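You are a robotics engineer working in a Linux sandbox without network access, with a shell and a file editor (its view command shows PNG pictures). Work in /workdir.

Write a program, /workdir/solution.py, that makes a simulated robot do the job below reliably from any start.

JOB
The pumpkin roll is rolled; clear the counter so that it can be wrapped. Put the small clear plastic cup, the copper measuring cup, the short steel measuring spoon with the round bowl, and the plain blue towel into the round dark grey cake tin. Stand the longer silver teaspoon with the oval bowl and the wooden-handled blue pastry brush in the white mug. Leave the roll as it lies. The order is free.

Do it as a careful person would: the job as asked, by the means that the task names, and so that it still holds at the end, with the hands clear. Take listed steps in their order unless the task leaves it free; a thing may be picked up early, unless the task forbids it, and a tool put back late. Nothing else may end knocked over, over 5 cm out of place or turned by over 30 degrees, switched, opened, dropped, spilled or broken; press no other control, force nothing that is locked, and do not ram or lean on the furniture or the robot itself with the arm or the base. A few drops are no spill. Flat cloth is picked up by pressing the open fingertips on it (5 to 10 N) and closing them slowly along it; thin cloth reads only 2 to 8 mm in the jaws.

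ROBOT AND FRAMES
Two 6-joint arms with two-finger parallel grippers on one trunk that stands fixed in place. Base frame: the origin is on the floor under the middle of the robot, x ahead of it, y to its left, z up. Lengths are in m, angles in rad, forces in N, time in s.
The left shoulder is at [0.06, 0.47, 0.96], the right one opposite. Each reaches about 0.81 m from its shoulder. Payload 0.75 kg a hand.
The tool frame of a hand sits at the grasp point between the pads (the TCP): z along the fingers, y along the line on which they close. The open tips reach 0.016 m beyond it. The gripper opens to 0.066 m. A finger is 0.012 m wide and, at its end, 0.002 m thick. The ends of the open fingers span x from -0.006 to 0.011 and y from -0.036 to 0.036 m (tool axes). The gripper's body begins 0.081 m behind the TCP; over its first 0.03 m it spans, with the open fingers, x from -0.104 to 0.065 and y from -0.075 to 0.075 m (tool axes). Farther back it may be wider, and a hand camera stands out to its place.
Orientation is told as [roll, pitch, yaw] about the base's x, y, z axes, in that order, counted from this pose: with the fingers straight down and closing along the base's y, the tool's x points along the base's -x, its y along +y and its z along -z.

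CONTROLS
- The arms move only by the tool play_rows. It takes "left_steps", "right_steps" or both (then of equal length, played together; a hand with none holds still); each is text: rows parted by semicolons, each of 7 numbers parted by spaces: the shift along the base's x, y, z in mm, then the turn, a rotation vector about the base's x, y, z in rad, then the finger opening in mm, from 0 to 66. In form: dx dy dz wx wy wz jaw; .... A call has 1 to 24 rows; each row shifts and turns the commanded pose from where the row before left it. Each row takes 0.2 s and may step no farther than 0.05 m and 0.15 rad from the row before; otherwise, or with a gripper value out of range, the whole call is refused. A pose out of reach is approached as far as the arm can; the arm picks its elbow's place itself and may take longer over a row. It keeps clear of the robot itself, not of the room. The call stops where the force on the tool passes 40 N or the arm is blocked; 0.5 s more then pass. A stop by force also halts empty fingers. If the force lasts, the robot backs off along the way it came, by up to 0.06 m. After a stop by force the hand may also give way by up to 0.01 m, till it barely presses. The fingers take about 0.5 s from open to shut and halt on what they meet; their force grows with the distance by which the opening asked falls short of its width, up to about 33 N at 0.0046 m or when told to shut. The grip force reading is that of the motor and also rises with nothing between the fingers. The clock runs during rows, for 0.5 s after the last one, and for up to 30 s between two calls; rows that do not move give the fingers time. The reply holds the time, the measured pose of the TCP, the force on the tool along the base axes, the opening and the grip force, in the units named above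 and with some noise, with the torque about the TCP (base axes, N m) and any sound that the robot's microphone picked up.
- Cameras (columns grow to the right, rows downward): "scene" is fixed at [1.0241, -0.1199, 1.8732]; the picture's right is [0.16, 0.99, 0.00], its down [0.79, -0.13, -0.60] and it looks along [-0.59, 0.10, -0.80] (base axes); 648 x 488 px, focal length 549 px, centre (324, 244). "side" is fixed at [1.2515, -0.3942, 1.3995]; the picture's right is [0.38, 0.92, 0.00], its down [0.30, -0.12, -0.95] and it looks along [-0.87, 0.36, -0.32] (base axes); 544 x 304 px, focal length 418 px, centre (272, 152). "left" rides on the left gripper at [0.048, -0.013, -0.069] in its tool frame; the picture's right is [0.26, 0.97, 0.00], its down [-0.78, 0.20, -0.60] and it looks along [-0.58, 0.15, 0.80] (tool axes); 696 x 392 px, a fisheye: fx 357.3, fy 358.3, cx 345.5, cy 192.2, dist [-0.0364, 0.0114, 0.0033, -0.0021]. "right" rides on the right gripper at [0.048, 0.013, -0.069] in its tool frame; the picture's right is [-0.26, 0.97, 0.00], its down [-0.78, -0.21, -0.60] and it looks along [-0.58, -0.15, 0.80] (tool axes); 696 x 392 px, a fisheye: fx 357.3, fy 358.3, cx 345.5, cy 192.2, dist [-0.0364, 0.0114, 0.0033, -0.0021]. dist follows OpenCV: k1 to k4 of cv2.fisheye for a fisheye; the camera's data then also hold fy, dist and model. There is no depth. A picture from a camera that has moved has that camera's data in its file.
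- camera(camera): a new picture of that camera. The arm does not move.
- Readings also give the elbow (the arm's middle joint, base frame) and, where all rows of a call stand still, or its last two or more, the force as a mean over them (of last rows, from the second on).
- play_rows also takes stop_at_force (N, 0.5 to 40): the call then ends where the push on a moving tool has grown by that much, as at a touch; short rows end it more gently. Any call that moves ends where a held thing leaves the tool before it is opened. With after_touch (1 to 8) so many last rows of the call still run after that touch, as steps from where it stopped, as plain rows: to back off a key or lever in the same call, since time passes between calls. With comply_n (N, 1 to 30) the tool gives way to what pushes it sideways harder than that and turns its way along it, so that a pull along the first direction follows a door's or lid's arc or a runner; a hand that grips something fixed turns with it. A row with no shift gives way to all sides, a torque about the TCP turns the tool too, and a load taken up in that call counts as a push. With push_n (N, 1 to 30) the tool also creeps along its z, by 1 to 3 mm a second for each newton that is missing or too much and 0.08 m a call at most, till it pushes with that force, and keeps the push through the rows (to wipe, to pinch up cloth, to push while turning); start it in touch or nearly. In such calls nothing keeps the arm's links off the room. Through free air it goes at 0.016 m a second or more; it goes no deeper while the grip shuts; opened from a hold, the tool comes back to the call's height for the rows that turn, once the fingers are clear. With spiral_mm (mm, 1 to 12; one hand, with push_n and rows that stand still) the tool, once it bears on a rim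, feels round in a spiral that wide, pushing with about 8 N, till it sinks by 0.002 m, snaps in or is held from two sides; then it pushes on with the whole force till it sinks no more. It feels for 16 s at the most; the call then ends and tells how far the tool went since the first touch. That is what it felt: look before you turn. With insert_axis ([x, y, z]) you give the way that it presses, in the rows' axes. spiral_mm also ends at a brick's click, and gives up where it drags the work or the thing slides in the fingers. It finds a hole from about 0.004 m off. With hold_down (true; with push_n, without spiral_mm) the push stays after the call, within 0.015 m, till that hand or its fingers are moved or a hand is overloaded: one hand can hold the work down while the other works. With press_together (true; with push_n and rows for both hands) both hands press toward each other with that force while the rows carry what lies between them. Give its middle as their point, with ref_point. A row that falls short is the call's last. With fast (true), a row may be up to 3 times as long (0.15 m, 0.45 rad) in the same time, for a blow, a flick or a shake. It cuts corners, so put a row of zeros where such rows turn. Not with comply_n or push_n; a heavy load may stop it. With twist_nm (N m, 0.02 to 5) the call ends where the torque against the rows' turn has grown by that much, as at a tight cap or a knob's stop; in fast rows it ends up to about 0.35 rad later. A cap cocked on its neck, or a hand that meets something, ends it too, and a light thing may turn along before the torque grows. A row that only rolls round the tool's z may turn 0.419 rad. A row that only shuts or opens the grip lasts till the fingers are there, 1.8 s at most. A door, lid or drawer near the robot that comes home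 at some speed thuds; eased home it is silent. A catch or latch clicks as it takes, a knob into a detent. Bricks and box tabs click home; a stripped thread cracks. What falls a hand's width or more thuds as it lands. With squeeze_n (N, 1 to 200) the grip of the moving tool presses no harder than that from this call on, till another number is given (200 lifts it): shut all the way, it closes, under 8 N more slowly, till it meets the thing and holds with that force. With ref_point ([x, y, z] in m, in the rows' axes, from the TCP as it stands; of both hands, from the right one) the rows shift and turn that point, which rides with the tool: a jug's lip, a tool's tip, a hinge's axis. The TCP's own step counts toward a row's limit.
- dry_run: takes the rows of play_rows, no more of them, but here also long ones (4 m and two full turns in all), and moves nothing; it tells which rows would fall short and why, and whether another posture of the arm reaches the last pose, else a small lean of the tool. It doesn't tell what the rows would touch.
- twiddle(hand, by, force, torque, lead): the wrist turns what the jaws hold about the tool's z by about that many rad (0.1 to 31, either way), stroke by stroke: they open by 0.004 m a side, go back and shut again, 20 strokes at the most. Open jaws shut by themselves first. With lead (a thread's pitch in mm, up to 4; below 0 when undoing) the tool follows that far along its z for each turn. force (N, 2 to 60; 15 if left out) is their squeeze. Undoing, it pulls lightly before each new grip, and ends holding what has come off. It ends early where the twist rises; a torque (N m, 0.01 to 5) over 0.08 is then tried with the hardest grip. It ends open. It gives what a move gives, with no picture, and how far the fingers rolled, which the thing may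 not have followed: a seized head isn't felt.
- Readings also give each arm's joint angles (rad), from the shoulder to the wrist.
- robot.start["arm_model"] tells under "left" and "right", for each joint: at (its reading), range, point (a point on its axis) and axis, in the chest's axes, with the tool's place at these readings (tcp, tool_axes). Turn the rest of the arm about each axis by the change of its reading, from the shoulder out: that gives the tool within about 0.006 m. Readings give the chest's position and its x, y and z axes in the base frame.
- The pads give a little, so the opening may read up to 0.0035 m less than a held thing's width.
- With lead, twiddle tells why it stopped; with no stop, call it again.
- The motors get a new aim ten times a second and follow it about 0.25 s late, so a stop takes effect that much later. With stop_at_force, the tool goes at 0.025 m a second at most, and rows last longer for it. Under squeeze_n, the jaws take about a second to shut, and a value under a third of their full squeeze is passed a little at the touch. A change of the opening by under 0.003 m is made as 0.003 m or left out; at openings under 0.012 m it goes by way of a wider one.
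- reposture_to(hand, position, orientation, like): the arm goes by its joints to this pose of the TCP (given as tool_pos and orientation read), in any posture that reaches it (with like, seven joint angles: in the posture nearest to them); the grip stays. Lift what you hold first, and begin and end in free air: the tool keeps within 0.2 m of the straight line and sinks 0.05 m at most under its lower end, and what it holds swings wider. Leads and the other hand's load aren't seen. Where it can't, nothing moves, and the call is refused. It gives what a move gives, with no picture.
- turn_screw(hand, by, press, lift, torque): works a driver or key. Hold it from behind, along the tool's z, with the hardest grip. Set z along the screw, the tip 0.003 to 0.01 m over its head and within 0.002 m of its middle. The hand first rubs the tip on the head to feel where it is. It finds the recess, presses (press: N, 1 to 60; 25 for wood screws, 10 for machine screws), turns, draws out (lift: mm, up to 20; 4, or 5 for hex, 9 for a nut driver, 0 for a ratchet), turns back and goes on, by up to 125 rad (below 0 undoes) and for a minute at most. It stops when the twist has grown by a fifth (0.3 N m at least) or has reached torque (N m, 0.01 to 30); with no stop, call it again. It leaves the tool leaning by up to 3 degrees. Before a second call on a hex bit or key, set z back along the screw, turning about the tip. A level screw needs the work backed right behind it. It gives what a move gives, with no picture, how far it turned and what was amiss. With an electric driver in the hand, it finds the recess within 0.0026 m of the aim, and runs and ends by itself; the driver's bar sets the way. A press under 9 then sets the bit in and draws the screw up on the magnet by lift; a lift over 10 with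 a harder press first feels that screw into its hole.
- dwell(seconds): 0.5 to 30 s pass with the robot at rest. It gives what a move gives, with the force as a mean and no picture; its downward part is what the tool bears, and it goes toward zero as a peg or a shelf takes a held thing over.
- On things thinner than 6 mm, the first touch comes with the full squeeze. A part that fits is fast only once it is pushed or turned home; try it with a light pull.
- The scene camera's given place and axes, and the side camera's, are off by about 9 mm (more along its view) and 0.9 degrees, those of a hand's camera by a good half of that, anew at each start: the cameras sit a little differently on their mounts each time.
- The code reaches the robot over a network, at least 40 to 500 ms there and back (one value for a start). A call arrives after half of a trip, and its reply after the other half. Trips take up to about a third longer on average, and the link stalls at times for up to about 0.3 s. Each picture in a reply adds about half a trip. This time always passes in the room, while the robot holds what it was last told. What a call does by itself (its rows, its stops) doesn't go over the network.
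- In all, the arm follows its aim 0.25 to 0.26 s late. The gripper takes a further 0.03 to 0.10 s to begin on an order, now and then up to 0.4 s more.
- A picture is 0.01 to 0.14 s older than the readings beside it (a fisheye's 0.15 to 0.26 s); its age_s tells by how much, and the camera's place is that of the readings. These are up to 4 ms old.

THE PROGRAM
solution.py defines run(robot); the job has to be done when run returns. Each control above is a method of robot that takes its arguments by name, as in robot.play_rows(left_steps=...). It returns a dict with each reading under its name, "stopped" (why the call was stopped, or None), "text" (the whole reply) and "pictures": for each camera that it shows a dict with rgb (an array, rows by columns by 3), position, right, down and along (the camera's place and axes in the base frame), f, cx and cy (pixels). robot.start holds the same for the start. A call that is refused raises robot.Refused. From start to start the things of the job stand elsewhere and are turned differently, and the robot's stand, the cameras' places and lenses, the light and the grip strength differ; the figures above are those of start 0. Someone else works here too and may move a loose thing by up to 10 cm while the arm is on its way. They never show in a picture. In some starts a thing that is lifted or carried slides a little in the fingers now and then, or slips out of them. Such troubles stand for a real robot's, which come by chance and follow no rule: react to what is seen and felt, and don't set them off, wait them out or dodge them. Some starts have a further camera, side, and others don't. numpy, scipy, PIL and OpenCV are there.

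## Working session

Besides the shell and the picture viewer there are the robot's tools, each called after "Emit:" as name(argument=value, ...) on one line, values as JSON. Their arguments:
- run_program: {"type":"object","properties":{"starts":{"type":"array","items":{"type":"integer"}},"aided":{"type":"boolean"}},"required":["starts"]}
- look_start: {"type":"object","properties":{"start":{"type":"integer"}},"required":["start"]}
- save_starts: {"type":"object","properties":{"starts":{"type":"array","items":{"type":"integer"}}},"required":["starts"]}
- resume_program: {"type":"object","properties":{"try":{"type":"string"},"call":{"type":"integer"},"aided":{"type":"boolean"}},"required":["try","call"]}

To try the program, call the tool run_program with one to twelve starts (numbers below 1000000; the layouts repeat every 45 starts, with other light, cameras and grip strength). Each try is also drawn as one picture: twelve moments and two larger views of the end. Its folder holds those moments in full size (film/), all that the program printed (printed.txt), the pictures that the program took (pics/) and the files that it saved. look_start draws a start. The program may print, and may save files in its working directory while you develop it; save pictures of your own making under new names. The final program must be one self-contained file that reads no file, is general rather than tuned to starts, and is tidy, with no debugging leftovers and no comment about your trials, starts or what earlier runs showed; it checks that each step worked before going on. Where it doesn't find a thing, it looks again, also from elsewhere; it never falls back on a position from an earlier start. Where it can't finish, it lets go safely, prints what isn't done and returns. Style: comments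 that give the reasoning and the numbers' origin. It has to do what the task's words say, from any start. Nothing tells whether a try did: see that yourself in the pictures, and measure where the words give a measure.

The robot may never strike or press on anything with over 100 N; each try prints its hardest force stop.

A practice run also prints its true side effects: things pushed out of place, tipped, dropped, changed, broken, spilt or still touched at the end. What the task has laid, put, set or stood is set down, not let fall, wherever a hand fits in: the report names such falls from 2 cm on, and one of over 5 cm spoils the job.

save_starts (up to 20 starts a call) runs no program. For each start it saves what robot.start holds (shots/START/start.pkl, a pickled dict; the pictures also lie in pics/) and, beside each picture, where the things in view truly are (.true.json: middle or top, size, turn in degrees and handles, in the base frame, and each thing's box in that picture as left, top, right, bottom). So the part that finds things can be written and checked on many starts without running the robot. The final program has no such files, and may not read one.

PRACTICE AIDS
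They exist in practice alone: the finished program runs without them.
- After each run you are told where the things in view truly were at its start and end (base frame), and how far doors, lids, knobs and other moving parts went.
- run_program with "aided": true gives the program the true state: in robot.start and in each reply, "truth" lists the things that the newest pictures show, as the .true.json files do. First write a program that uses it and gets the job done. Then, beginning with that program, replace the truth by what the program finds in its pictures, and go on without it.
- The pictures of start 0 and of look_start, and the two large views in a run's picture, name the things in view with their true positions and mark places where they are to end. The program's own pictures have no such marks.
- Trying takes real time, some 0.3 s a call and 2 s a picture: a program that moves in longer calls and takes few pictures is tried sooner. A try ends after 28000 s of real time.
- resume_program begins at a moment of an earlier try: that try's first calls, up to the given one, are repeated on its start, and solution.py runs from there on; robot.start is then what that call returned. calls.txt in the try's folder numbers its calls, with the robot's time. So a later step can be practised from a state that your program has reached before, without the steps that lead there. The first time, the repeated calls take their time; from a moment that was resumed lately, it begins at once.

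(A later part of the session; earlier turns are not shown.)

```bash
cd /workdir && cat src/i_plan.py src/h_route.py src/d_hand.py
```

```text
# ---------------------------------------------------------------- planning


AWKWARD, FORBIDDEN = 10, 50     # costs; an easy grip or drop costs 1 to 3
WITHDRAW = 0.06         # so far back the fingers are free of a handle that crosses them at a slant
REST_LEAN = 0.65        # a utensil that lies across the mug, from the foot of the wall to the rim


class Options:
    """Arrays that describe many ways to grip or set down a thing: the tool's pose (tcp, axes),
    the way from there `back` to where the hand hovers, the fingers' `opening` and a `cost`."""

    def __init__(self, **arrays):
        self.__dict__.update(arrays)

    def __len__(self):
        return len(self.cost)

    def __getitem__(self, index):
        return Options(**{name: array[index] for name, array in vars(self).items()})

    def alone(self):
        """One option, as an array of one."""
        return Options(**{name: np.array([value]) for name, value in vars(self).items()})

    def best(self, count, limit=FORBIDDEN):
        order = np.argsort(self.cost)[:count]
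        return self[order[self.cost[order] < limit]]


def crowding(gap, least, scale):
    """The cost of a gap: forbidden under `least`, and fading over `scale` from there."""
    return 3 * np.exp(np.minimum((least - gap) / scale, 5)) + FORBIDDEN * (gap < least)


def stretching(q):
    """The cost of a posture. As the elbow straightens, its friction reads as an ever greater
    force on the tool, which reaches the robot's 40 N stop at a bend of about 0.35 rad."""
    return crowding(slack(q), 0.01, 0.06) + 2 * (0.4 / np.maximum(q[..., 2] - CRANK, 0.2)) ** 4


def appraise(arm, options, room, load=None, count=40):
    """The most promising options, with the cost of coming near the arm's limits or anything else."""
    shares = np.array([0, 0.15, 0.35, 0.65, 1])[:, None, None]
    options = options[options.cost < FORBIDDEN]
    options.q = arm.solve(options.tcp + shares * options.back, options.axes).swapaxes(0, 1)
    options.cost = options.cost + stretching(options.q).max(1)
    options = options.best(60 * count)

    def touching(options, stations, few):
        """The hand arrives within about 3 mm; the clouds' spacing hides 2 mm more of a load."""
        pose = arm.pose(options.q[:, stations])
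        fingers = finger_points(options.opening)[:, None, ::7 if few else 1]
        cost = crowding(room.least(carried(fingers, *pose)), 0.003, 0.004)
        if load is not None:
            points = carried(load[:40 if few else None], *pose)
            cost += crowding(Room(room.firm).least(points), 0.004, 0.003)
            cost += 8 * np.exp(-Room(room.loose).least(points) / 0.004)
        return cost

    # A first sifting by a few points saves most of the work.
    options = options[np.argsort(options.cost + touching(options, [0], True))[:8 * count]]
    options.cost += crowding(room.body_gap(arm, options.q[:, 0]), 0.004, 0.008)
    options = options[np.argsort(options.cost + touching(options, [0, 2, 3], True))[:count]]
    options.cost += touching(options, range(5), False)
    options.cost += crowding(room.body_gap(arm, options.q[:, 2:]).min(1), 0.004, 0.002)
    return options.best(count, np.inf)


def grips(thing):
    """Random ways to grip a lying thing."""
    count = 4000 if thing.kind.grips[:, 3].any() else 500
    x, z, width, is_round = thing.kind.grips[RANDOM.integers(len(thing.kind.grips), size=count)].T
    point = thing.world(np.stack([x, 0 * x, z], -1))
    # The fingers close across a handle. Round a round body they may turn freely about its axis,
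    # and on a cup that lies on its side they may close askew, up to across its corners.
    turn, skew = RANDOM.uniform(-1, 1, (2, count)) * is_round
    on_side = abs(thing.axes[2, 2]) < 0.7
    azimuth = (thing.yaw + np.pi * RANDOM.integers(2, size=count)
               + (0.8 * skew if on_side else np.pi / 2 * turn))
    pitch, roll = RANDOM.uniform(-1.08, 1.08, count), 0.55 * turn * on_side
    axes = about(2, azimuth) @ about(0, roll) @ about(1, pitch) @ DOWN
    width += 0.01 * np.abs(skew) * on_side
    opening = np.minimum(width + 0.02, OPEN)
    # The thing lies 13 mm behind the fingertips if the counter allows. Beside a round body these
    # stay 3 mm above it, but beside a flat handle they are aimed into it, so that they surely touch.
    tcp = point - axes @ (0.0025, 0, 0.003)
    tips = carried(finger_points(opening, [.016]), tcp, axes)
    lowest = tips[..., 2].min(1)
    raised = np.maximum(thing.level + np.where(is_round, 0.003, -0.001) - lowest, 0)
    if is_round.any() and thing.axes[2, 2] < -0.7:
        # A cup that is upside down narrows upward and squirts out of the pads, unless they bear
        # on its very rim: the tips' lowest corners go down on the counter, just past its middle.
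        weight = np.exp((lowest[:, None] - tips[..., 2]) / 0.001)[..., None]
        tcp += (point - (tips * weight).sum(1) / weight.sum(1) + 0.003 * axes[..., 2]) * (1, 1, 0)
        raised = thing.level - 0.002 - lowest
    tcp[:, 2] += raised
    slanted = RANDOM.integers(2, size=(count, 1))
    back = 0.06 * unit(unit(UP - axes[:, 2:, 1] * axes[..., 1]) - slanted * axes[..., 2])
    cost = (0.8 * pitch ** 2 + 3 * roll ** 2 + on_side * (1.5 * skew ** 2 + (raised / 0.003) ** 2)
            + 0.2 * slanted[:, 0] + 0.5 * (1 - is_round)
            + 3 * np.linalg.norm(point - thing.cloud.mean(0), axis=1))
    return Options(tcp=tcp, axes=axes, back=back, opening=opening, cost=cost, point=point, width=width)


def good_grips(arm, thing, room):
    """The ways in which this arm can take the thing, the cheapest first."""
    options = appraise(arm, grips(thing), room, count=300)
    # The open fingers must not come down on the thing itself.
    fingers = carried(finger_points(options.opening)[:, None], *arm.pose(options.q[:, :3]))
    options.cost += crowding(Room([thing]).least(fingers), 0.003, 0.002)
    return options.best(len(options))


def suited(options, thing, home):
    """The fingers stay above the mug's rim, so 0.1 m of a utensil have to lie below them."""
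    along = (options.point - thing.position) @ thing.axes[:, 0]
    return options[(np.abs(along[:, None] - thing.kind.span).max(1) > 0.1) | (home.kind is TIN)]


def into_tin(choices, arm, held, grip, tin):
    """Ways to set a held thing down on the floor of the tin, one for each row of choices."""
    count = len(choices)
    # The rim is in the way of a slanted hand, so the hand rights itself partly and the thing tips.
    righted = np.arccos(np.clip(-grip.axes[2, 2], -1, 1)) * np.abs(choices[:, :1])
    axes = (about(2, np.pi * choices[:, 1])
            @ rot(righted * unit(np.cross(UP, grip.axes[:, 2]) + (1e-9, 0, 0))) @ grip.axes)
    cloud = np.vstack([held.cloud[:80], finger_points(grip.opening, [.016])]) @ inverse(axes)
    offset = 0.07 * choices[:, 2:5] * (1, 1, 0)
    tcp = tin.middle + offset
    tcp[:, 2] = TIN_FLOOR + 0.002 - cloud[..., 2].min(1)
    level = held.cloud[:80] @ grip.axes[2]
    sinking = cloud[:, :80, 2].mean(1) - cloud[..., 2].min(1) - (level.mean() - level.min())
    # Things go to the wall, and rather to the far one, which suits a slanted hand. That leaves
    # room for the next ones.
    cost = ((sinking / 0.008) ** 2 + righted[:, 0] ** 2 + 3 - 30 * np.linalg.norm(offset, axis=1)
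            - 10 * offset @ unit(tin.middle - SHOULDER[arm.side]))
    cost[np.linalg.norm((offset[:, None] + cloud)[..., :2], axis=-1).max(1) > TIN_INSIDE - 0.005] = np.inf
    return Options(tcp=tcp, axes=axes, back=np.tile(UP * (TIN_RIM - TIN_FLOOR + 0.025), (count, 1)),
                   opening=np.full(count, min(grip.width + 0.012, OPEN)), cost=cost)


def lower_end(held):
    """The end of a held utensil that lies farther from the fingers goes down."""
    return 1 if -held.position @ held.axes[:, 0] > np.mean(held.kind.span) else -1


def into_mug(choices, arm, held, grip, mug):
    """Ways to stand a held utensil on the floor of the mug, one for each row of choices."""
    count, end = len(choices), lower_end(held)
    offsets = 0.028 * choices[:, :4].reshape(-1, 2, 2)
    foot, top = (np.c_[mug.middle[:2] + offsets[:, i], np.full(count, z)]
                 for i, z in enumerate((MUG_FLOOR + 0.007, MUG_RIM)))
    position, turned = standing(held.kind, end, foot, top, np.pi * choices[:, 4])
    axes = turned @ held.axes.T
    cloud = carried(held.kind.cloud[:60], position - mug.middle * (1, 1, 0), turned)
    wall = MUG_INSIDE - (np.linalg.norm(cloud[..., :2], axis=-1) * (cloud[..., 2] < MUG_RIM)).max(1)
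    # Let go, it sinks against the rim; the less it has to sink the better.
    lever = np.abs(held.kind.cloud[:, 0].mean() - held.kind.span[end < 0])
    sinking = lever * (unit(top - foot)[:, 2] - np.cos(REST_LEAN))
    cost = (sinking / 0.01) ** 2 + 2 * np.maximum(axes[:, 2, 2] + 0.4, 0)
    cost[(wall < 0.004) | (axes[:, 2, 2] > 0.05)] = np.inf
    tcp = position - axes @ held.position
    # The foot comes in halfway between the two and goes on toward the wall as it sinks.
    back = 1.3 * (top - foot) * (0.5, 0.5, 1)
    withdrawn = np.array([tcp, tcp + back]) - WITHDRAW * axes[..., 2]
    cost += crowding(slack(arm.solve(withdrawn, axes)).min(0), 0, 0.02)
    return Options(tcp=tcp, axes=axes, back=back, opening=np.full(count, grip.width + 0.016), cost=cost)


def drops(arm, held, grip, home, room, spreads=(0.15, 0.05), like=None):
    """The cheapest way in which this arm can put a held thing into its home, or None. Random ones
    are tried, or those near `like`, and then others ever nearer to the best of them."""
    choices = RANDOM.uniform(-1, 1, (3000 if home.kind is TIN else 12000, 5))
    if like is not None:
        choices = np.vstack([like.choices, like.choices + RANDOM.normal(0, 0.1, (600, 5)), choices])
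    for spread in *spreads, 0:
        options = (into_tin if home.kind is TIN else into_mug)(choices, arm, held, grip, home)
        options.choices = choices
        options = appraise(arm, options, room, held.cloud)
        if not len(options):
            return None
        best = options.choices[:5]
        choices = np.vstack([best, RANDOM.choice(best, 600) + RANDOM.normal(0, spread, (600, 5))])
    return options[0] if options.cost[0] < FORBIDDEN else None


def direct_plan(arms, thing, home, room, tries=8):
    """The cheapest way to take the thing straight to its home: (cost, arm, grip, drop)."""
    best = np.inf, None, None, None
    for arm in arms:
        if np.linalg.norm(home.middle - SHOULDER[arm.side]) > 0.83:     # beyond the fingertips
            continue
        options = suited(good_grips(arm, thing, room), thing, home)
        for _ in range(tries):
            if not len(options) or options.cost[0] + 2 > best[0]:
                break
            grip = options[0]
            drop = drops(arm, thing.seen_from(grip.tcp, grip.axes), grip, home, room, [0.12])
            if drop is not None and grip.cost + drop.cost < best[0]:
                best = grip.cost + drop.cost, arm, grip, drop
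            # The next one to be tried has to differ in place or direction.
            options = options[(np.linalg.norm(options.point - grip.point, axis=1) > 0.025)
                              | (np.linalg.norm(options.axes - grip.axes, axis=(1, 2)) > 0.4)]
    return best


def pinches(towel, level, count=3000):
    """Ways to pinch up the towel: at its middle, closing along its long side. It then hangs
    as a fold that is only as wide as its short side, and so fits into the tin."""
    middle = towel.mean(0)
    x, y, _ = np.linalg.svd(towel - middle, full_matrices=False)[2][0]
    dx, dy, turn, pitch = RANDOM.normal(0, 1, (4, count)) * RANDOM.uniform(0, 2, count)
    azimuth = np.arctan2(-x, y) + np.pi * RANDOM.integers(2, size=count) + 0.3 * turn
    tcp = np.c_[middle[0] + 0.012 * dx, middle[1] + 0.012 * dy, np.full(count, level + 0.026)]
    return Options(tcp=tcp, axes=tool_axes(azimuth, 0.15 * pitch), back=np.tile(0.1 * UP, (count, 1)),
                   opening=np.full(count, OPEN), cost=dx ** 2 + dy ** 2 + turn ** 2 + pitch ** 2)


def towel_drops(tin, count=4000):
    """Ways to lower the hanging towel into the middle of the tin, as far as the fingers can go."""
    offset = RANDOM.uniform(-1, 1, (count, 3)) * (0.015, 0.015, 0.025) + 0.025 * UP
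    tilt, azimuth, roll = RANDOM.uniform((0, -1.5, -np.pi), (0.8, 1.5, np.pi), (count, 3)).T
    # At the hover its hem is 15 mm above the rim.
    tcp = tin.middle * (1, 1, 0) + (TOP + 0.05) * UP + offset
    back = (TIN_RIM + 0.125 - tcp[:, 2:]) * UP
    cost = ((offset / (0.01, 0.01, 0.02)) ** 2).sum(1) + 3 * tilt ** 2
    return Options(tcp=tcp, axes=tool_axes(azimuth, tilt, roll), back=back,
                   opening=np.full(count, 0.035), cost=cost)


def onto_counter(options, thing, target):
    """These grips, moved along with the thing to the target."""
    turn = target.axes @ thing.axes.T
    moved = options[:]
    moved.tcp = target.position + (options.tcp - thing.position) @ turn.T + 0.002 * UP
    moved.axes, moved.back = turn @ options.axes, options.back @ turn.T
    moved.index = np.arange(len(options))
    return moved


def free_places(thing, bare, room, count=30000):
    """Random poses in which the thing would lie on bare counter and 15 mm clear of everything,
    with a cost for lying near the counter's edge or near other things."""
    inside = distance_transform_edt(np.pad(bare, 1))[1:-1, 1:-1] * COUNTER.cell
    cells = np.argwhere(inside > 0.015)
    spot = COUNTER.at(RANDOM.choice(cells, count) + RANDOM.uniform(-0.5, 0.5, (count, 2)))
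    yaw, model = RANDOM.uniform(-np.pi, np.pi, count), Thing.lying(thing.kind, np.zeros(3), 0, thing.rest)
    position = spot * (1, 1, 0) + about(2, yaw) @ model.position
    axes = about(2, yaw) @ model.axes
    cloud = carried(thing.kind.cloud[:20], position, axes)
    margin = map_coordinates(inside, np.moveaxis(COUNTER.index(cloud), -1, 0), order=1).min(1)
    places = Options(spot=spot, yaw=yaw, position=position, axes=axes, cost=crowding(margin, 0.008, 0.012))
    places = places[margin > 0.008]
    places.cost += crowding(room.least(cloud[margin > 0.008]), 0.015, 0.006)
    return places.best(count)


def strain(arm, options, thing, places):
    """For each of the places, the cost of the easiest of these grips there, by reach alone."""
    turn = (places.axes @ thing.axes.T)[:, None]
    tcp = places.position[:, None] + apply(turn, options.tcp - thing.position)
    cost = options.cost + stretching(arm.solve(tcp, turn @ options.axes))
    return cost.min(1, initial=FORBIDDEN)


def relay_plan(arms, thing, home, room, bare, tries=6):
    """A way to lay the thing down where the arm nearest to its home can go on with it:
    (cost of both moves, arm, grip, place)."""
    taker = min(arms, key=lambda arm: np.linalg.norm(home.middle - SHOULDER[arm.side]))
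    givers = {arm: good_grips(arm, thing, room).best(150) for arm in arms}
    places = free_places(thing, bare, room)
    places = places[RANDOM.permutation(len(places))[:4000]]
    places.total = places.cost + np.min([strain(arm, options[::4], thing, places)
                                         for arm, options in givers.items()], 0)
    places = places[places.total < FORBIDDEN]
    places.total += strain(taker, suited(grips(thing), thing, home)[:80], thing, places)
    places = places[np.argsort(places.total)]
    places = places[places.total < FORBIDDEN]
    best = np.inf, None, None, None
    while len(places) and tries > 0:
        place = places[0]
        target = Thing.lying(thing.kind, place.spot, place.yaw, thing.rest)
        ways = [(way.cost[0], arm, options[way.index[0]]) for arm, options in givers.items()
                for way in [appraise(arm, onto_counter(options, thing, target), room, count=8).best(1)]
                if len(way)]
        cost, arm, grip = min(ways, key=lambda way: way[0], default=best[:1] + (None, None))
        cost += place.cost + direct_plan([taker], target, home, room, 3)[0] if ways else np.inf
        if cost < best[0]:
            best = cost, arm, grip, target
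        tries -= 1 if np.isfinite(cost) else 0.15
        # The next one to be tried has to differ in place or direction.
        places = places[apart(places.spot, place.spot) / 0.04 + np.abs(wrap(places.yaw - place.yaw)) / 0.5 > 1]
    return best

# ---------------------------------------------------------------- keeping clear

class Room:
    """What the hand has to keep clear of: the counter, `firm` shapes, and `loose` ones that a
    thing in the hand may nudge aside."""

    FAR = 0.035

    def __init__(self, firm=(), loose=(), floor=TOP):
        self.firm, self.loose, self.floor = list(firm), list(loose), floor

    def distance(self, points, radius=0.0):
        """Of balls from the nearest shape, up to FAR; the counter is not counted."""
        distance = np.full(points.shape[:-1], self.FAR)
        for shape in self.firm + self.loose:
            distance = np.minimum(distance, shape.distance(points) - radius)
        return distance

    def least(self, points):
        """The least distance for each entry of the first axis."""
        return self.distance(points).min(tuple(range(1, points.ndim - 1)))

    def gap(self, points, radius=0.0):
        """The least distance of each set of balls from the things and the counter."""
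        return np.minimum(self.distance(points, radius), points[..., 2] - radius - self.floor).min(-1)

    def body_gap(self, arm, q):
        """The same for the forearm (35 mm thick about its axis) and the hand but its fingers."""
        elbow, wrist, tcp, axes = arm.chain(q)
        forearm = np.linspace(elbow, wrist, 8, axis=-2)
        return np.minimum(self.gap(forearm, 0.035), self.gap(carried(arm.palm, tcp, axes)))

    def whole_gap(self, arm, q):
        return np.minimum(self.body_gap(arm, q), self.gap(carried(arm.tip(), *arm.pose(q))))


def carried(points, tcp, axes):
    """Points given in tool axes, for each of the tool's poses."""
    return tcp[..., None, :] + points @ inverse(axes)


def route(arm, goal, room, urgent=False):
    """Joint waypoints to `goal` that keep 30 mm clear, or as much as the two ends allow. If they
    can, they also pass higher than the mug, for it may be moved while the arm is on its way.
    An `urgent` move takes the best way even if it is tight."""
    def faults(vias):
        """By how much this way comes too near, and a cost for keeping less than is wished."""
        path = densify(np.vstack([arm.q, vias, goal]), 0.03)
        tcp, axes = arm.pose(path)
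        gone = np.r_[0, np.cumsum(np.linalg.norm(np.diff(tcp, axis=0), axis=1))]

        def lack(values, slope, enough):
            needed = np.minimum(values[0] + slope * gone, values[-1] + slope * (gone[-1] - gone))
            return np.maximum(np.minimum(needed - 0.004, enough) - values, 0).max()

        gap, height = room.whole_gap(arm, path), carried(arm.tip(), tcp, axes)[..., 2].min(1)
        return lack(gap, 0.06, 0.014), lack(gap, 0.2, 0.03) + 0.2 * lack(height, 0.5, MUG_RIM + 0.01)

    low, high = np.minimum(LOW, arm.q), np.maximum(HIGH, arm.q)
    best, least = None, (np.inf, np.inf)
    # First up and over: a turn of the shoulder lifts the hand about 0.6 m a rad.
    for lifts in sorted(zip(*combinations(*[(0, .07, .14, .22, .32, .45)] * 2)), key=sum):
        first, last = np.array([arm.q, goal]) - np.outer(lifts, np.eye(6)[1])
        vias = np.clip([first, (first + last) / 2, last], low, high)
        too_near, cost = faults(vias)
        if (found := (too_near, cost + 0.005 * sum(lifts))) < least:
            best, least = vias, found
        if cost == 0:
            break
    # Then, if need be, random detours.
    for count in range(400):
        if least[0] == 0:
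            break
        change = RANDOM.normal(0, (0.05, 0.12, 0.25)[count % 3], (3, 6)) * (RANDOM.random((3, 1)) < 0.6)
        vias = np.clip(best + change, low, high)
        if (found := faults(vias)) < least:
            best, least = vias, found
    if least[0] > 0.001 and not urgent:
        raise NoWay('no free way for the %s arm' % arm.side)
    return np.vstack([best, goal])


def visibility(view, clear, points):
    pixels = np.round(view.project(points)).astype(int)
    return clear[np.clip(pixels[..., 1], 0, len(clear) - 1),
                 np.clip(pixels[..., 0], 0, clear.shape[1] - 1)]


def best_view(arm, spots, earlier, room, distance, roll=None):
    """Joint angles from which the hand's camera adds the most to the `earlier` views of `spots`.
    `roll` asks for a wrist angle."""
    random, count = np.random.default_rng(len(earlier)), 5000
    lens = arm.lens
    lens.opening = arm.opening
    lens.place()
    lens_tcp, lens_axes = arm.pose(lens.q)
    # The picture is free of the fingers from its top edge down to about row 120.
    eye, ray = lens.mount[0], lens.mount[1] @ lens.rays(np.array([lens.centre[0], 95]))
    target = spots[random.integers(len(spots), size=count)]
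    outward = np.arctan2(*(target - SHOULDER[arm.side]).T[1::-1])
    axes = tool_axes(outward + random.uniform(-1.6, 1.6, count), random.uniform(-.3, 1.1, count),
                     random.uniform(-np.pi, np.pi, count))
    tcp = target - apply(axes, eye + ray * distance * random.uniform(1, 1.5, (count, 1)))
    q = arm.solve(tcp, axes)
    usable = (slack(q) > 0.05) & (q[:, 2] > CRANK + 0.55) & ((axes @ ray)[:, 2] < -0.55)
    if roll is not None:
        usable &= np.abs(q[:, 5] - roll) < 0.6
    tcp, axes, q = (a[usable][:400] for a in (tcp, axes, q))
    sight = spots - (tcp + axes @ eye)[:, None]
    length, sight = np.linalg.norm(sight, axis=-1), unit(sight)
    worth = (visibility(lens, lens.unblocked(), lens_tcp + (spots - tcp[:, None]) @ axes @ lens_axes.T)
             * np.maximum(-sight[..., 2], 0) * np.minimum(1, distance / length))
    for view in earlier:
        # A second look is worth little from the same side and more from another.
        before = unit(spots - view.position)
        near = np.linalg.norm(spots - view.position, axis=-1) < 1.7 * distance
        apart = 1 - np.exp(-((sight - before) ** 2).sum(-1) / 0.2)
        worth *= np.where(near & (visibility(view, view.unblocked(), spots) > 0),
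                          0.25 + 0.45 * apart, 1)
    worth /= 1 + 0.05 * np.abs(q - arm.q).max(1, keepdims=True)
    order = np.argsort(-worth.mean(1))
    order = order[room.whole_gap(arm, q[order]) > 0.03][:3000 // len(spots)]
    # Nothing may stand in the line of sight.
    lines = spots[:, None] + sight[order][:, :, None] * np.arange(0.025, distance, 0.01)[:, None]
    worth = (worth[order] * ramp(room.distance(lines).min(-1), 0.003, 0.012)).mean(1)
    if not worth.any():
        raise NoWay('no place to look from')
    return q[order[worth.argmax()]]

# ---------------------------------------------------------------- the hand's shape

OPEN = 0.066


def box(x, y, z, spacing):
    """Points on the faces of a box."""
    axes = [np.linspace(a, b, int(np.ceil((b - a) / spacing)) + 1) for a, b in (x, y, z)]
    points = np.stack(combinations(*axes), -1)
    return points[((points == points.min(0)) | (points == points.max(0))).any(1)]


# Sections through a finger, measured in pictures of the hand: z, the two edges in x, and the
# inner and outer face in y from the pad.
FINGER = np.array([[.016, -.003, .008, 0, .002], [-.02, -.018, .018, .002, .017],
                   [-.043, -.027, .027, .004, .025], [-.072, -.021, .021, .007, .029]])


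def finger_points(opening, heights=(.016, .01, .003, -.005, -.013, -.022, -.032, -.043, -.057)):
    """Points along the edges of both fingers, in tool axes, for one opening or an array of them."""
    z = np.array(heights)
    x0, x1, y0, y1 = (np.interp(-z, -FINGER[:, 0], column) for column in FINGER.T[1:])
    one = np.array([(x, y, z) for x in (x0, (x0 + x1) / 2, x1) for y in (y0, y1)])
    one = one.transpose(2, 0, 1).reshape(-1, 3) + np.multiply.outer(opening, [(0, 0.5, 0)])
    return np.concatenate([one, one * (1, -1, 1)], -2)


def palm_parts(side):
    """The finger rail, the camera, the housing opposite it, its bracket and the motor, in tool
    axes. The points lie close enough that a thin rim cannot slip in between them."""
    y = -.014 if side == 'left' else .014
    camera = [(x, y + dy, z) for x, z in ((.04, -.08), (.055, -.072), (.063, -.081), (.052, -.092), (.03, -.095))
              for dy in (-.008, .008)]
    return [box((-.022, .022), (-.076, .076), (-.107, -.072), .015), np.array(camera),
            box((-.107, -.055), (-.024, .024), (-.14, -.1), .014),
            box((-.045, .024), (-.02, .02), (-.134, -.112), .014),
            box((-.03, .03), (-.03, .03), (-.2, -.14), .02)]
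```

```bash
cd /workdir && cat src/b_kin.py src/c_cam.py src/e_arm.py
```

```text
# ---------------------------------------------------------------- kinematics

# Links and joint ranges, as robot.start["arm_model"] tells them.
UPPER_ARM, FOREARM, HAND = 0.3059, 0.300, 0.1997
CRANK = 0.1963                  # the elbow lies this far off the upper arm's zero direction
SHOULDER = {'left': np.array([0.06, 0.47, 0.96]), 'right': np.array([0.06, -0.47, 0.96])}
MIRROR = {'left': np.array([-1.0, 1, 1, -1, 1, -1]), 'right': np.ones(6)}
# Inside the true ranges by 0.1 rad; the elbow and the wrist also stay 0.3 rad from straight,
# where the arm's own solver could switch to another posture.
LOW = np.array([-2.0, -1.7, CRANK + 0.3, -2.2, 0.3, -2.95])
HIGH = np.array([2.0, 1.12, 3.0, 2.2, 2.1, 2.95])


def forward(q):
    """Elbow, wrist and TCP from the shoulder, and the tool's axes, for arrays of joint angles."""
    waist = about(2, q[..., 0])
    forearm = waist @ about(1, q[..., 1] + q[..., 2])
    axes = forearm @ about(2, q[..., 3]) @ about(1, q[..., 4]) @ about(2, q[..., 5])
    elbow = UPPER_ARM * (waist @ about(1, q[..., 1] + CRANK))[..., 2]
    wrist = elbow + FOREARM * forearm[..., 2]
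    return elbow, wrist, wrist + HAND * axes[..., 2], axes


def backward(tcp, axes):
    """Elbow-up joint angles for TCPs given from the shoulder; out of reach the elbow is straight."""
    x, y, z = np.moveaxis(tcp - HAND * axes[..., 2], -1, 0)
    cosine = (x * x + y * y + z * z - UPPER_ARM ** 2 - FOREARM ** 2) / (2 * UPPER_ARM * FOREARM)
    bend = np.arccos(np.clip(cosine, -1, 1))
    waist = np.arctan2(y, x)
    lean = (np.arctan2(np.hypot(x, y), z)
            - np.arctan2(FOREARM * np.sin(bend), UPPER_ARM + FOREARM * np.cos(bend)))
    m = inverse(about(2, waist) @ about(1, lean + bend)) @ axes
    return np.stack([waist, lean - CRANK, bend + CRANK, np.arctan2(m[..., 1, 2], m[..., 0, 2]),
                     np.arccos(np.clip(m[..., 2, 2], -1, 1)),
                     np.arctan2(m[..., 2, 1], -m[..., 2, 0])], -1)


def slack(q):
    """How far the tightest joint is from its limit; negative where the pose is out of reach."""
    return np.minimum(q - LOW, HIGH - q).min(-1)


class Kinematics:
    """Where an arm truly is. `errors` holds what the calibration finds: six joint offsets,
    shift and turn of the arm's base, shift and turn of the camera on the hand."""

    # Expected sizes: the task names 2 to 6 degrees at the hand (mostly the light wrist joints)
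    # and about 5 mm and half a degree for the camera's mount.
    SPREAD = np.array([.012, .008, .008, .035, .035, .035] + [.002] * 3 + [.007] * 3
                      + [.004] * 3 + [.006] * 3)

    def __init__(self, side):
        self.side = side
        self.errors = np.zeros(18)

    def joints(self, reply):
        return np.array(reply[self.side + '_joint angles'])[[0, 1, 3, 4, 5, 6]] * MIRROR[self.side]

    def nominal(self, q):
        """The tool's pose as the robot itself reckons it."""
        _, _, tcp, axes = forward(q)
        return SHOULDER[self.side] + tcp, axes

    def chain(self, q, errors=None):
        """True elbow, wrist, TCP and tool axes at these joint readings."""
        e = self.errors if errors is None else errors
        base, turn = SHOULDER[self.side] + e[6:9], rot(e[9:12])
        *points, axes = forward(q + e[:6])
        return *(base + point @ turn.T for point in points), turn @ axes

    def pose(self, q):
        return self.chain(q)[2:]

    def solve(self, tcp, axes):
        """Joint readings at which the tool truly has this pose."""
        e = self.errors
        turn = rot(e[9:12])
        return backward((tcp - SHOULDER[self.side] - e[6:9]) @ turn, turn.T @ axes) - e[:6]


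# ---------------------------------------------------------------- pictures

class View:
    """One picture with its lens and, after calibration, its true pose. `arm` carries the camera;
    `screens` are hulls of what stood in its way."""

    def __init__(self, picture, arm=None, screens=()):
        self.rgb, self.screens = picture['rgb'], screens
        self.focal = np.array([picture['f'], picture.get('fy', picture['f'])])
        self.centre = np.array([picture['cx'], picture['cy']])
        self.dist = np.array(picture['dist']) if picture.get('model') == 'fisheye' else None
        u, _, vt = np.linalg.svd(np.array([picture['right'], picture['down'], picture['along']]).T)
        self.mount = np.array(picture['position'], float), u @ vt
        self.arm = arm
        if arm:
            self.q, self.opening = arm.q.copy(), arm.opening
            tcp, axes = arm.nominal(self.q)
            self.mount = (self.mount[0] - tcp) @ axes, axes.T @ self.mount[1]
        self.nudge = np.zeros(6)        # shift and turn of this one picture
        self.place()

    def pose_with(self, errors):
        position, axes = self.mount
        if self.arm:
            _, _, tcp, tool = self.arm.chain(self.q, errors)
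            position, axes = tcp + tool @ (position + errors[12:15]), tool @ rot(errors[15:]) @ axes
        return position + self.nudge[:3], rot(self.nudge[3:]) @ axes

    def place(self):
        self.position, self.axes = self.pose_with(self.arm.errors if self.arm else None)

    def stretch(self, angle):
        """The fisheye's radius in the picture over the angle off its axis."""
        a, k = np.minimum(angle, 1.4) ** 2, self.dist
        return 1 + a * (k[0] + a * (k[1] + a * (k[2] + a * k[3])))

    def project(self, points):
        p = (points - self.position) @ self.axes
        if self.dist is None:
            return p[..., :2] / np.maximum(p[..., 2:], 1e-3) * self.focal + self.centre
        radius = np.hypot(p[..., :1], p[..., 1:2]) + 1e-12
        angle = np.arctan2(radius, p[..., 2:])
        return p[..., :2] * (angle * self.stretch(angle) / radius) * self.focal + self.centre

    def rays(self, pixels):
        """Unit directions in the camera's own axes."""
        p = (pixels - self.centre) / self.focal
        if self.dist is None:
            return unit(np.concatenate([p, np.ones_like(p[..., :1])], -1))
        radius = np.linalg.norm(p, axis=-1, keepdims=True) + 1e-12
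        angle = radius
        for _ in range(6):
            angle = radius / self.stretch(angle)
        return np.concatenate([p * np.sin(angle) / radius, np.cos(angle)], -1)

    def cover(self, parts):
        """The mask of the pixels that these convex clusters of points cover."""
        mask = np.zeros(self.rgb.shape[:2], np.uint8)
        for part in parts:
            if ((part - self.position) @ self.axes[:, 2]).min() > 0:
                fill_hull(mask, self.project(part))
        return mask

    @cached_property
    def colours(self):
        return colours(self)

    @cached_property
    def clear(self):
        return self.unblocked() & (1 - self.cover(self.screens))

    def unblocked(self):
        """The mask of the pixels that show the room, not the hand's own fingers."""
        mask = np.zeros(self.rgb.shape[:2], np.uint8)
        if self.arm:
            tcp, axes = self.arm.pose(self.q)
            fingers = tcp + finger_points(self.opening, np.linspace(.016, -.072, 23)) @ axes.T
            mask = self.cover(finger[i:i + 2].reshape(-1, 3) for i in range(22)
                              for finger in fingers.reshape(2, 23, 6, 3))
            # The lens leaves the corners black.
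            mask |= cv2.circle(np.ones_like(mask), tuple(self.centre.astype(int)), 365, 0, -1)
        return cv2.erode(1 - mask, np.ones((11, 11)), borderValue=0)


def fill_hull(image, pixels, value=1):
    corners = np.round(np.clip(pixels, -4000, 4000) * 16).astype(np.int32)
    cv2.fillConvexPoly(image, cv2.convexHull(corners), value, cv2.LINE_8, 4)


class Grid:
    """A map of part of the counter from above: rows run along x, columns along y."""

    COARSE = 8      # pixel places are smooth, so they are worked out for every eighth cell only

    def __init__(self, low, high, cell=0.001):
        self.low, self.cell = np.array(low[:2], float), cell
        size = (np.array(high[:2]) - self.low) / cell / self.COARSE
        self.shape = tuple(int(n) * self.COARSE for n in np.ceil(size))

    def points(self, z=TOP, every=1):
        x, y = (self.low[i] + (np.arange(0, self.shape[i], every) + (every - 1) / 2) * self.cell
                for i in (0, 1))
        return np.stack(np.broadcast_arrays(x[:, None], y[None], z), -1)

    def at(self, index, z=TOP):
        xy = self.low + np.asarray(index) * self.cell
        return np.concatenate([xy, np.full(xy.shape[:-1] + (1,), z)], -1)

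    def index(self, points):
        return (points[..., :2] - self.low) / self.cell

    def enlarge(self, coarse):
        return cv2.resize(coarse.astype(np.float32), self.shape[::-1])

    def pixels(self, view, z=TOP):
        return self.enlarge(view.project(self.points(z, self.COARSE)))

    def footprint(self, view, z=TOP):
        """The length on the counter that one pixel of the view covers."""
        square = ((self.points(z, self.COARSE) - view.position) ** 2).sum(-1)
        return self.enlarge(square / max(view.position[2] - z, 0.01) / view.focal[0])


def blur(image, sigma):
    return cv2.GaussianBlur(image, (0, 0), sigma)


def masked_blur(image, mask, sigma):
    return blur(image * mask, sigma) / (blur(mask, sigma) + 1e-4)


def sample(image, pixels):
    return cv2.remap(image, pixels, None, cv2.INTER_LINEAR)


# ---------------------------------------------------------------- calibration

# The counter is speckled and flat. Matching its speckles between pictures ties all cameras
# together, and the hands' pictures then tell the errors of the arms to within a millimetre.

WORK_AREA = (0.2, -0.48), (0.9, 0.8)      # what the two arms reach of the counter, with a margin


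def speckles(view, grid):
    """The counter's speckles as this view shows them from above, and where it shows them."""
    rgb = view.rgb.astype(np.float32)
    red, green, blue = cv2.split(blur(rgb, 2))
    light = (red + green + blue) / 3
    beige = (light > 0.5 * np.percentile(light, 90)) & (red >= 0.99 * blue) & (blue > 0.45 * red)
    beige = cv2.erode(beige.astype(np.float32), np.ones((5, 5)), borderValue=0)
    pixels = grid.pixels(view)
    mask = ((sample(beige, pixels) > 0.5) & (grid.footprint(view) < 0.0045)).astype(np.float32)
    per_cell = grid.cell * view.focal[0] / (view.position[2] - TOP)
    grey = sample(blur(np.log(rgb.mean(-1) + 10), max(0.3, 0.3 * per_cell)), pixels)
    # Speckles are 2 to 6 mm across; clipping keeps the edges of things from outweighing them.
    band = (masked_blur(grey, mask, 1.1) - masked_blur(grey, mask, 3)) * mask
    return np.clip(band / (masked_blur(np.abs(band), mask, 6) + 1e-3), -2.5, 2.5), mask


def match_speckles(first, second, reach, half=16, spacing=20, most=40):
    """Pairs of map cells that show the same patch of counter and agree with one another."""
    (a, mask_a), (b, mask_b) = first, second
    size, rim = (2 * half + 1,) * 2, half + reach + 1
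    shared = cv2.blur(mask_a, size) * cv2.blur(mask_b, size)
    spots = np.argwhere(shared[rim:-rim:spacing, rim:-rim:spacing] > 0.7) * spacing + rim
    pairs = []
    for i, j in np.random.default_rng(0).permutation(spots)[:most]:
        score = cv2.matchTemplate(b[i - rim + 1:i + rim, j - rim + 1:j + rim],
                                  a[i - half:i + half + 1, j - half:j + half + 1],
                                  cv2.TM_CCORR_NORMED)
        _, best, _, (v, u) = cv2.minMaxLoc(score)
        if best < 0.4 or min(u, v) == 0 or max(u, v) == 2 * reach:
            continue
        # A parabola through the peak's neighbours gives the fraction of a cell.
        before, after = score[[u - 1, u], [v, v - 1]], score[[u + 1, u], [v, v + 1]]
        peak = (u, v) + (before - after) / (2 * (before + after - 2 * best) - 1e-9)
        score[max(u - 3, 0):u + 4, max(v - 3, 0):v + 4] = 0
        if score.max() < 0.85 * best:
            pairs.append([(i, j), peak + (i - reach, j - reach)])
    if len(pairs) < 8:
        return None
    here, there = np.array(pairs, np.float32).transpose(1, 0, 2).copy()
    model, agree = cv2.estimateAffine2D(here, there, ransacReprojThreshold=2.5 + reach / 20)
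    if model is None or agree.sum() < 8:
        return None
    return here[agree.ravel() > 0], there[agree.ravel() > 0]


def link_terms(a, b, rays_a, rays_b):
    """By what angles b misses the counter points that a sees, the derivative of that by the
    shifts and turns of a and of b, and the points' distances from b."""
    def crossed(v):
        return inverse(np.cross(np.eye(3), v[:, None]))
    slope = rays_a @ a.axes.T
    slope = slope / slope[:, 2:]
    reach = slope * (TOP - a.position[2])
    onto_counter = np.eye(3) - slope[:, :, None] * UP
    offset = a.position + reach - b.position
    distance, toward = np.linalg.norm(offset, axis=1), unit(offset)
    across = (np.eye(3) - toward[:, :, None] * toward[:, None]) / distance[:, None, None]
    seen = rays_b @ b.axes.T
    moved = across @ onto_counter
    derivative = np.concatenate([moved, moved @ crossed(reach), -across, -crossed(seen)], -1)
    return toward - seen, derivative, distance


def adjust(arms, views, links):
    """Gauss-Newton fit of the arms' errors and the pictures' nudges; gives the median miss."""
    # The scene camera is off by about 9 mm and 0.9 degrees; a hand's picture only by rounding.
    spread = np.concatenate([Kinematics.SPREAD] * len(arms) + [
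        np.repeat((.0004, .001) if view.arm else (.008, .012), 3) for view in views])
    ends = np.cumsum([18] * len(arms) + [6] * len(views))
    for step in range(8):
        state = np.concatenate([arm.errors for arm in arms] + [view.nudge for view in views])
        effect = {}
        for view, end in zip(views, ends[len(arms):]):
            effect[view] = np.zeros((6, len(state)))
            effect[view][:, end - 6:end] = np.eye(6)
            for k in range(18 if view.arm else 0):
                position, axes = view.pose_with(view.arm.errors + 1e-6 * np.eye(18)[k])
                effect[view][:, 18 * arms.index(view.arm) + k] = 1e6 * np.r_[
                    position - view.position, rotvec(axes @ view.axes.T)]
        normal, gradient, misses = np.diag(spread ** -2.0), state / spread ** 2, []
        for a, b, rays_a, rays_b in links:
            residual, derivative, distance = link_terms(a, b, rays_a, rays_b)
            miss = np.linalg.norm(residual, axis=1) * distance
            misses.append(miss)
            # A match is good to 0.5 mm; once the fit is near, wrong ones lose their weight.
            weight = (distance / 0.0005) ** 2 / (1 + (miss / (0.02 if step < 3 else 0.0007)) ** 2)
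            weighted = (derivative * weight[:, None, None]).reshape(-1, 12).T
            both = np.vstack([effect[a], effect[b]])
            normal += both.T @ (weighted @ derivative.reshape(-1, 12)) @ both
            gradient += both.T @ (weighted @ residual.ravel())
        parts = np.split(state - np.linalg.solve(normal, gradient), ends[:-1])
        for arm, part in zip(arms, parts):
            arm.errors = part
        for view, part in zip(views, parts[len(arms):]):
            view.nudge = part
            view.place()
    return np.median(np.concatenate(misses))


def calibrate(arms, views):
    """Fit the arms and the scene camera (the first view); tells whether the fit can be trusted."""
    grid = Grid(*WORK_AREA)
    # Uncalibrated pictures are up to 40 mm apart on the counter, fitted ones under 5 mm.
    for reach, partners in (40, 3), (40, 3), (5, 5):
        maps = [speckles(view, grid) for view in views]
        links, count = [], dict.fromkeys(views, 0)
        for i, a in enumerate(views[1:], 1):
            overlap = [(maps[i][1][::8, ::8] * mask[::8, ::8]).sum() * (j != i)
                       for j, (_, mask) in enumerate(maps)]
            for j in {0, *np.argsort(overlap)[-partners:]} - {i}:
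                cells = match_speckles(maps[i], maps[j], reach)
                if cells:
                    b = views[j]
                    links.append((a, b, *(unit(grid.at(c) - v.position) @ v.axes
                                          for v, c in zip((a, b), cells))))
                    count[a] += len(cells[0])
                    count[b] += len(cells[0])
        if not links:
            return False
        miss = adjust(arms, views, links)
    tied = [view.arm for view in views if count[view] >= 30]
    return miss < 0.001 and None in tied and all(tied.count(arm) >= 4 for arm in arms)


# ---------------------------------------------------------------- moving an arm

class Arm(Kinematics):
    """Moves the tool to true poses, making up for the lag of the soft joints."""

    # Measured between command and reading: each joint trails by its friction band.
    BAND = np.array([.003, .016, .007, .003, .004, .004])

    def __init__(self, robot, side):
        super().__init__(side)
        self.robot = robot
        self.palm = np.vstack(palm_parts(side))
        self.jaw = OPEN                 # the opening that is asked for
        self.held = None                # the thing in the fingers, in tool axes
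        self.parked = False
        self.aim = None                 # the commanded pose, while it is known
        self.sense = np.zeros(6, int)   # the way each joint last turned
        self.trim = np.zeros((3, 6))    # by sense: what the lag model has lately missed
        self.read(robot.start)
        self.goal = self.q              # where the last move was meant to end
        self.lens = View(robot.start['pictures'][side], self)

    def read(self, reply):
        self.reply = reply
        self.q = self.joints(reply)
        self.opening = reply[self.side + '_opening']

    def lag(self, q, sense):
        """By how much the command has to lead; the arm's weight sags shoulder and elbow."""
        elbow, wrist, tcp, _ = forward(q)
        levers = np.array([elbow, wrist, tcp])[:, :2] @ heading(q[0])[:2]
        sag = 0, levers @ (.026, .03, .014), .006, 0, 0, 0
        return self.BAND * sense + self.trim[sense, range(6)] - sag

    def sync(self):
        """Rows are steps from the commanded pose, which a stop leaves unknown: set it anew."""
        self.sense[:] = 0
        tcp, axes = self.nominal(self.q + self.lag(self.q, self.sense))
        try:
            self.read(self.robot.reposture_to(
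                hand=self.side, position=tcp.tolist(), like=list(self.reply[self.side + '_joint angles']),
                orientation=Rotation.from_matrix(axes @ DOWN).as_euler('xyz').tolist()))
        except self.robot.Refused:      # the measured pose is the next best guess
            tcp, axes = self.nominal(self.q)
        self.aim, self.goal = (tcp, axes), self.q

    def play(self, rows, **options):
        """Play rows of (shift, turn, opening)."""
        text = ['%.3f %.3f %.3f %.5f %.5f %.5f %.1f' % (*shift * 1000, *turn, jaw * 1000)
                for shift, turn, jaw in rows]
        for part in np.array_split(text, -(-len(text) // 24)):
            self.read(self.robot.play_rows(**{self.side + '_steps': ';'.join(part)}, **options))
            if self.reply['stopped']:
                self.aim = None
                raise Trouble('the %s arm stopped: %s' % (self.side, self.reply['stopped']))

    def follow(self, path, step=0.035, learn=True):
        """Go through joint waypoints at about `step` a row, easing in and out. Without `learn`
        the move may end in touch."""
        if self.aim is None:
            self.sync()
        path = densify(np.vstack([self.q, path]))
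        tcp, axes = self.nominal(path)
        turns = np.c_[np.linalg.norm(rotvec(axes[1:] @ inverse(axes[:-1])), axis=1), np.diff(path, axis=0)]
        # 0.13 rad of the tool or of a joint count as 35 mm.
        effort = np.maximum(np.linalg.norm(np.diff(tcp, axis=0), axis=1), 0.27 * np.abs(turns).max(1))
        effort = np.r_[0, np.cumsum(effort + 1e-9)]
        speeds = np.r_[0.5, np.ones(int(effort[-1] / step)), 0.6, 0.2]
        rows, turned, run = [], path[0].copy(), np.zeros(6)
        for mark in np.cumsum(speeds) / speeds.sum() * effort[-1]:
            q = np.array([np.interp(mark, effort, joint) for joint in path.T])
            moving = np.abs(q - turned) > 0.0016        # one count of the encoders
            sense = np.where(moving, np.sign(q - turned), self.sense).astype(int)
            run = np.where(sense == self.sense, run, 0) + moving * np.abs(q - turned)
            turned[moving], self.sense = q[moving], sense
            aim = self.nominal(q + self.lag(q, sense))
            shift, turn = aim[0] - self.aim[0], rotvec(aim[1] @ self.aim[1].T)
            parts = int(max(np.linalg.norm(shift) / 0.049, np.linalg.norm(turn) / 0.148)) + 1
            rows += [(shift / parts, turn / parts, self.jaw)] * parts
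            self.aim = aim
        self.goal, self.parked = path[-1], False
        self.play(rows)
        if learn:
            # Joints that were well under way show their true lag.
            missed = np.clip(self.goal - self.q, -0.01, 0.01) * (run > 0.012)
            self.trim[self.sense, range(6)] += 0.6 * missed
            self.trim = np.clip(self.trim, -0.015, 0.015)

    def slide(self, tcp, axes=None, step=0.012, learn=True):
        """Go in a straight line; gives how far the tool ended from this place."""
        here, turned = self.pose(self.q)
        turn = np.zeros(3) if axes is None else rotvec(axes @ turned.T)
        count = int(max(np.linalg.norm(tcp - here) / 0.01, np.linalg.norm(turn) / 0.05)) + 1
        shares = np.arange(1, count + 1)[:, None] / count
        path = self.solve(here + shares * (tcp - here), rot(shares * turn) @ turned)
        self.follow(np.clip(path, LOW - 0.05, HIGH + 0.05), step, learn)
        return self.pose(self.q)[0] - tcp

    def set_jaw(self, opening, **options):
        self.jaw = opening
        self.play([(np.zeros(3), np.zeros(3), opening)], **options)

    def holds(self):
        """Empty fingers shut to 0; the towel reads 2 mm or more."""
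        return bool(self.held) and self.opening > 0.001 and 'left the tool' not in str(self.reply['stopped'])

    def picture(self, screens=()):
        self.read(self.robot.dwell(seconds=0.8))        # the exposure takes a moment to adapt
        return View(self.robot.camera(camera=self.side)['pictures'][self.side], self, screens)

    def tip(self):
        """Points on the fingers and on what they hold, in tool axes."""
        return np.vstack([finger_points(self.opening)] + ([self.held.cloud[:60]] if self.held else []))

    def hulls(self):
        """Convex clusters of points that enclose the arm as it stands."""
        elbow, wrist, tcp, axes = self.chain(self.q)
        cube = box(*[(-.045, .045)] * 3, 0.09)
        hand = palm_parts(self.side) + np.split(finger_points(self.opening, (.016, -.043, -.072)), 2)
        return ([np.vstack([a + cube, b + cube]) for a, b in
                 ((SHOULDER[self.side], elbow), (elbow, wrist), (wrist, tcp - 0.14 * axes[:, 2]))]
                + [tcp + part @ axes.T for part in hand])

    def field(self, *postures):
        """Around the arm as it stands, and in these postures too."""
        elbow, wrist, tcp, axes = self.chain(np.array([self.q, *postures]))
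        joints = [SHOULDER[self.side] + 0 * tcp, elbow, wrist, tcp - 0.14 * axes[..., 2]]
        links = np.linspace(joints[:-1], joints[1:], 16).reshape(-1, 1, 3) + box(*[(-.03, .03)] * 3, 0.03)
        hand = carried(np.vstack([self.palm, self.tip()]), tcp, axes)
        return Field(np.vstack([*links, *hand]), 0.01, 0.015)


def densify(path, step=0.04):
    """Joint waypoints no more than `step` apart."""
    pieces = [np.linspace(a, b, int(np.abs(b - a).max() / step) + 2)[1:]
              for a, b in zip(path, path[1:])]
    return np.vstack([path[:1], *pieces])
```

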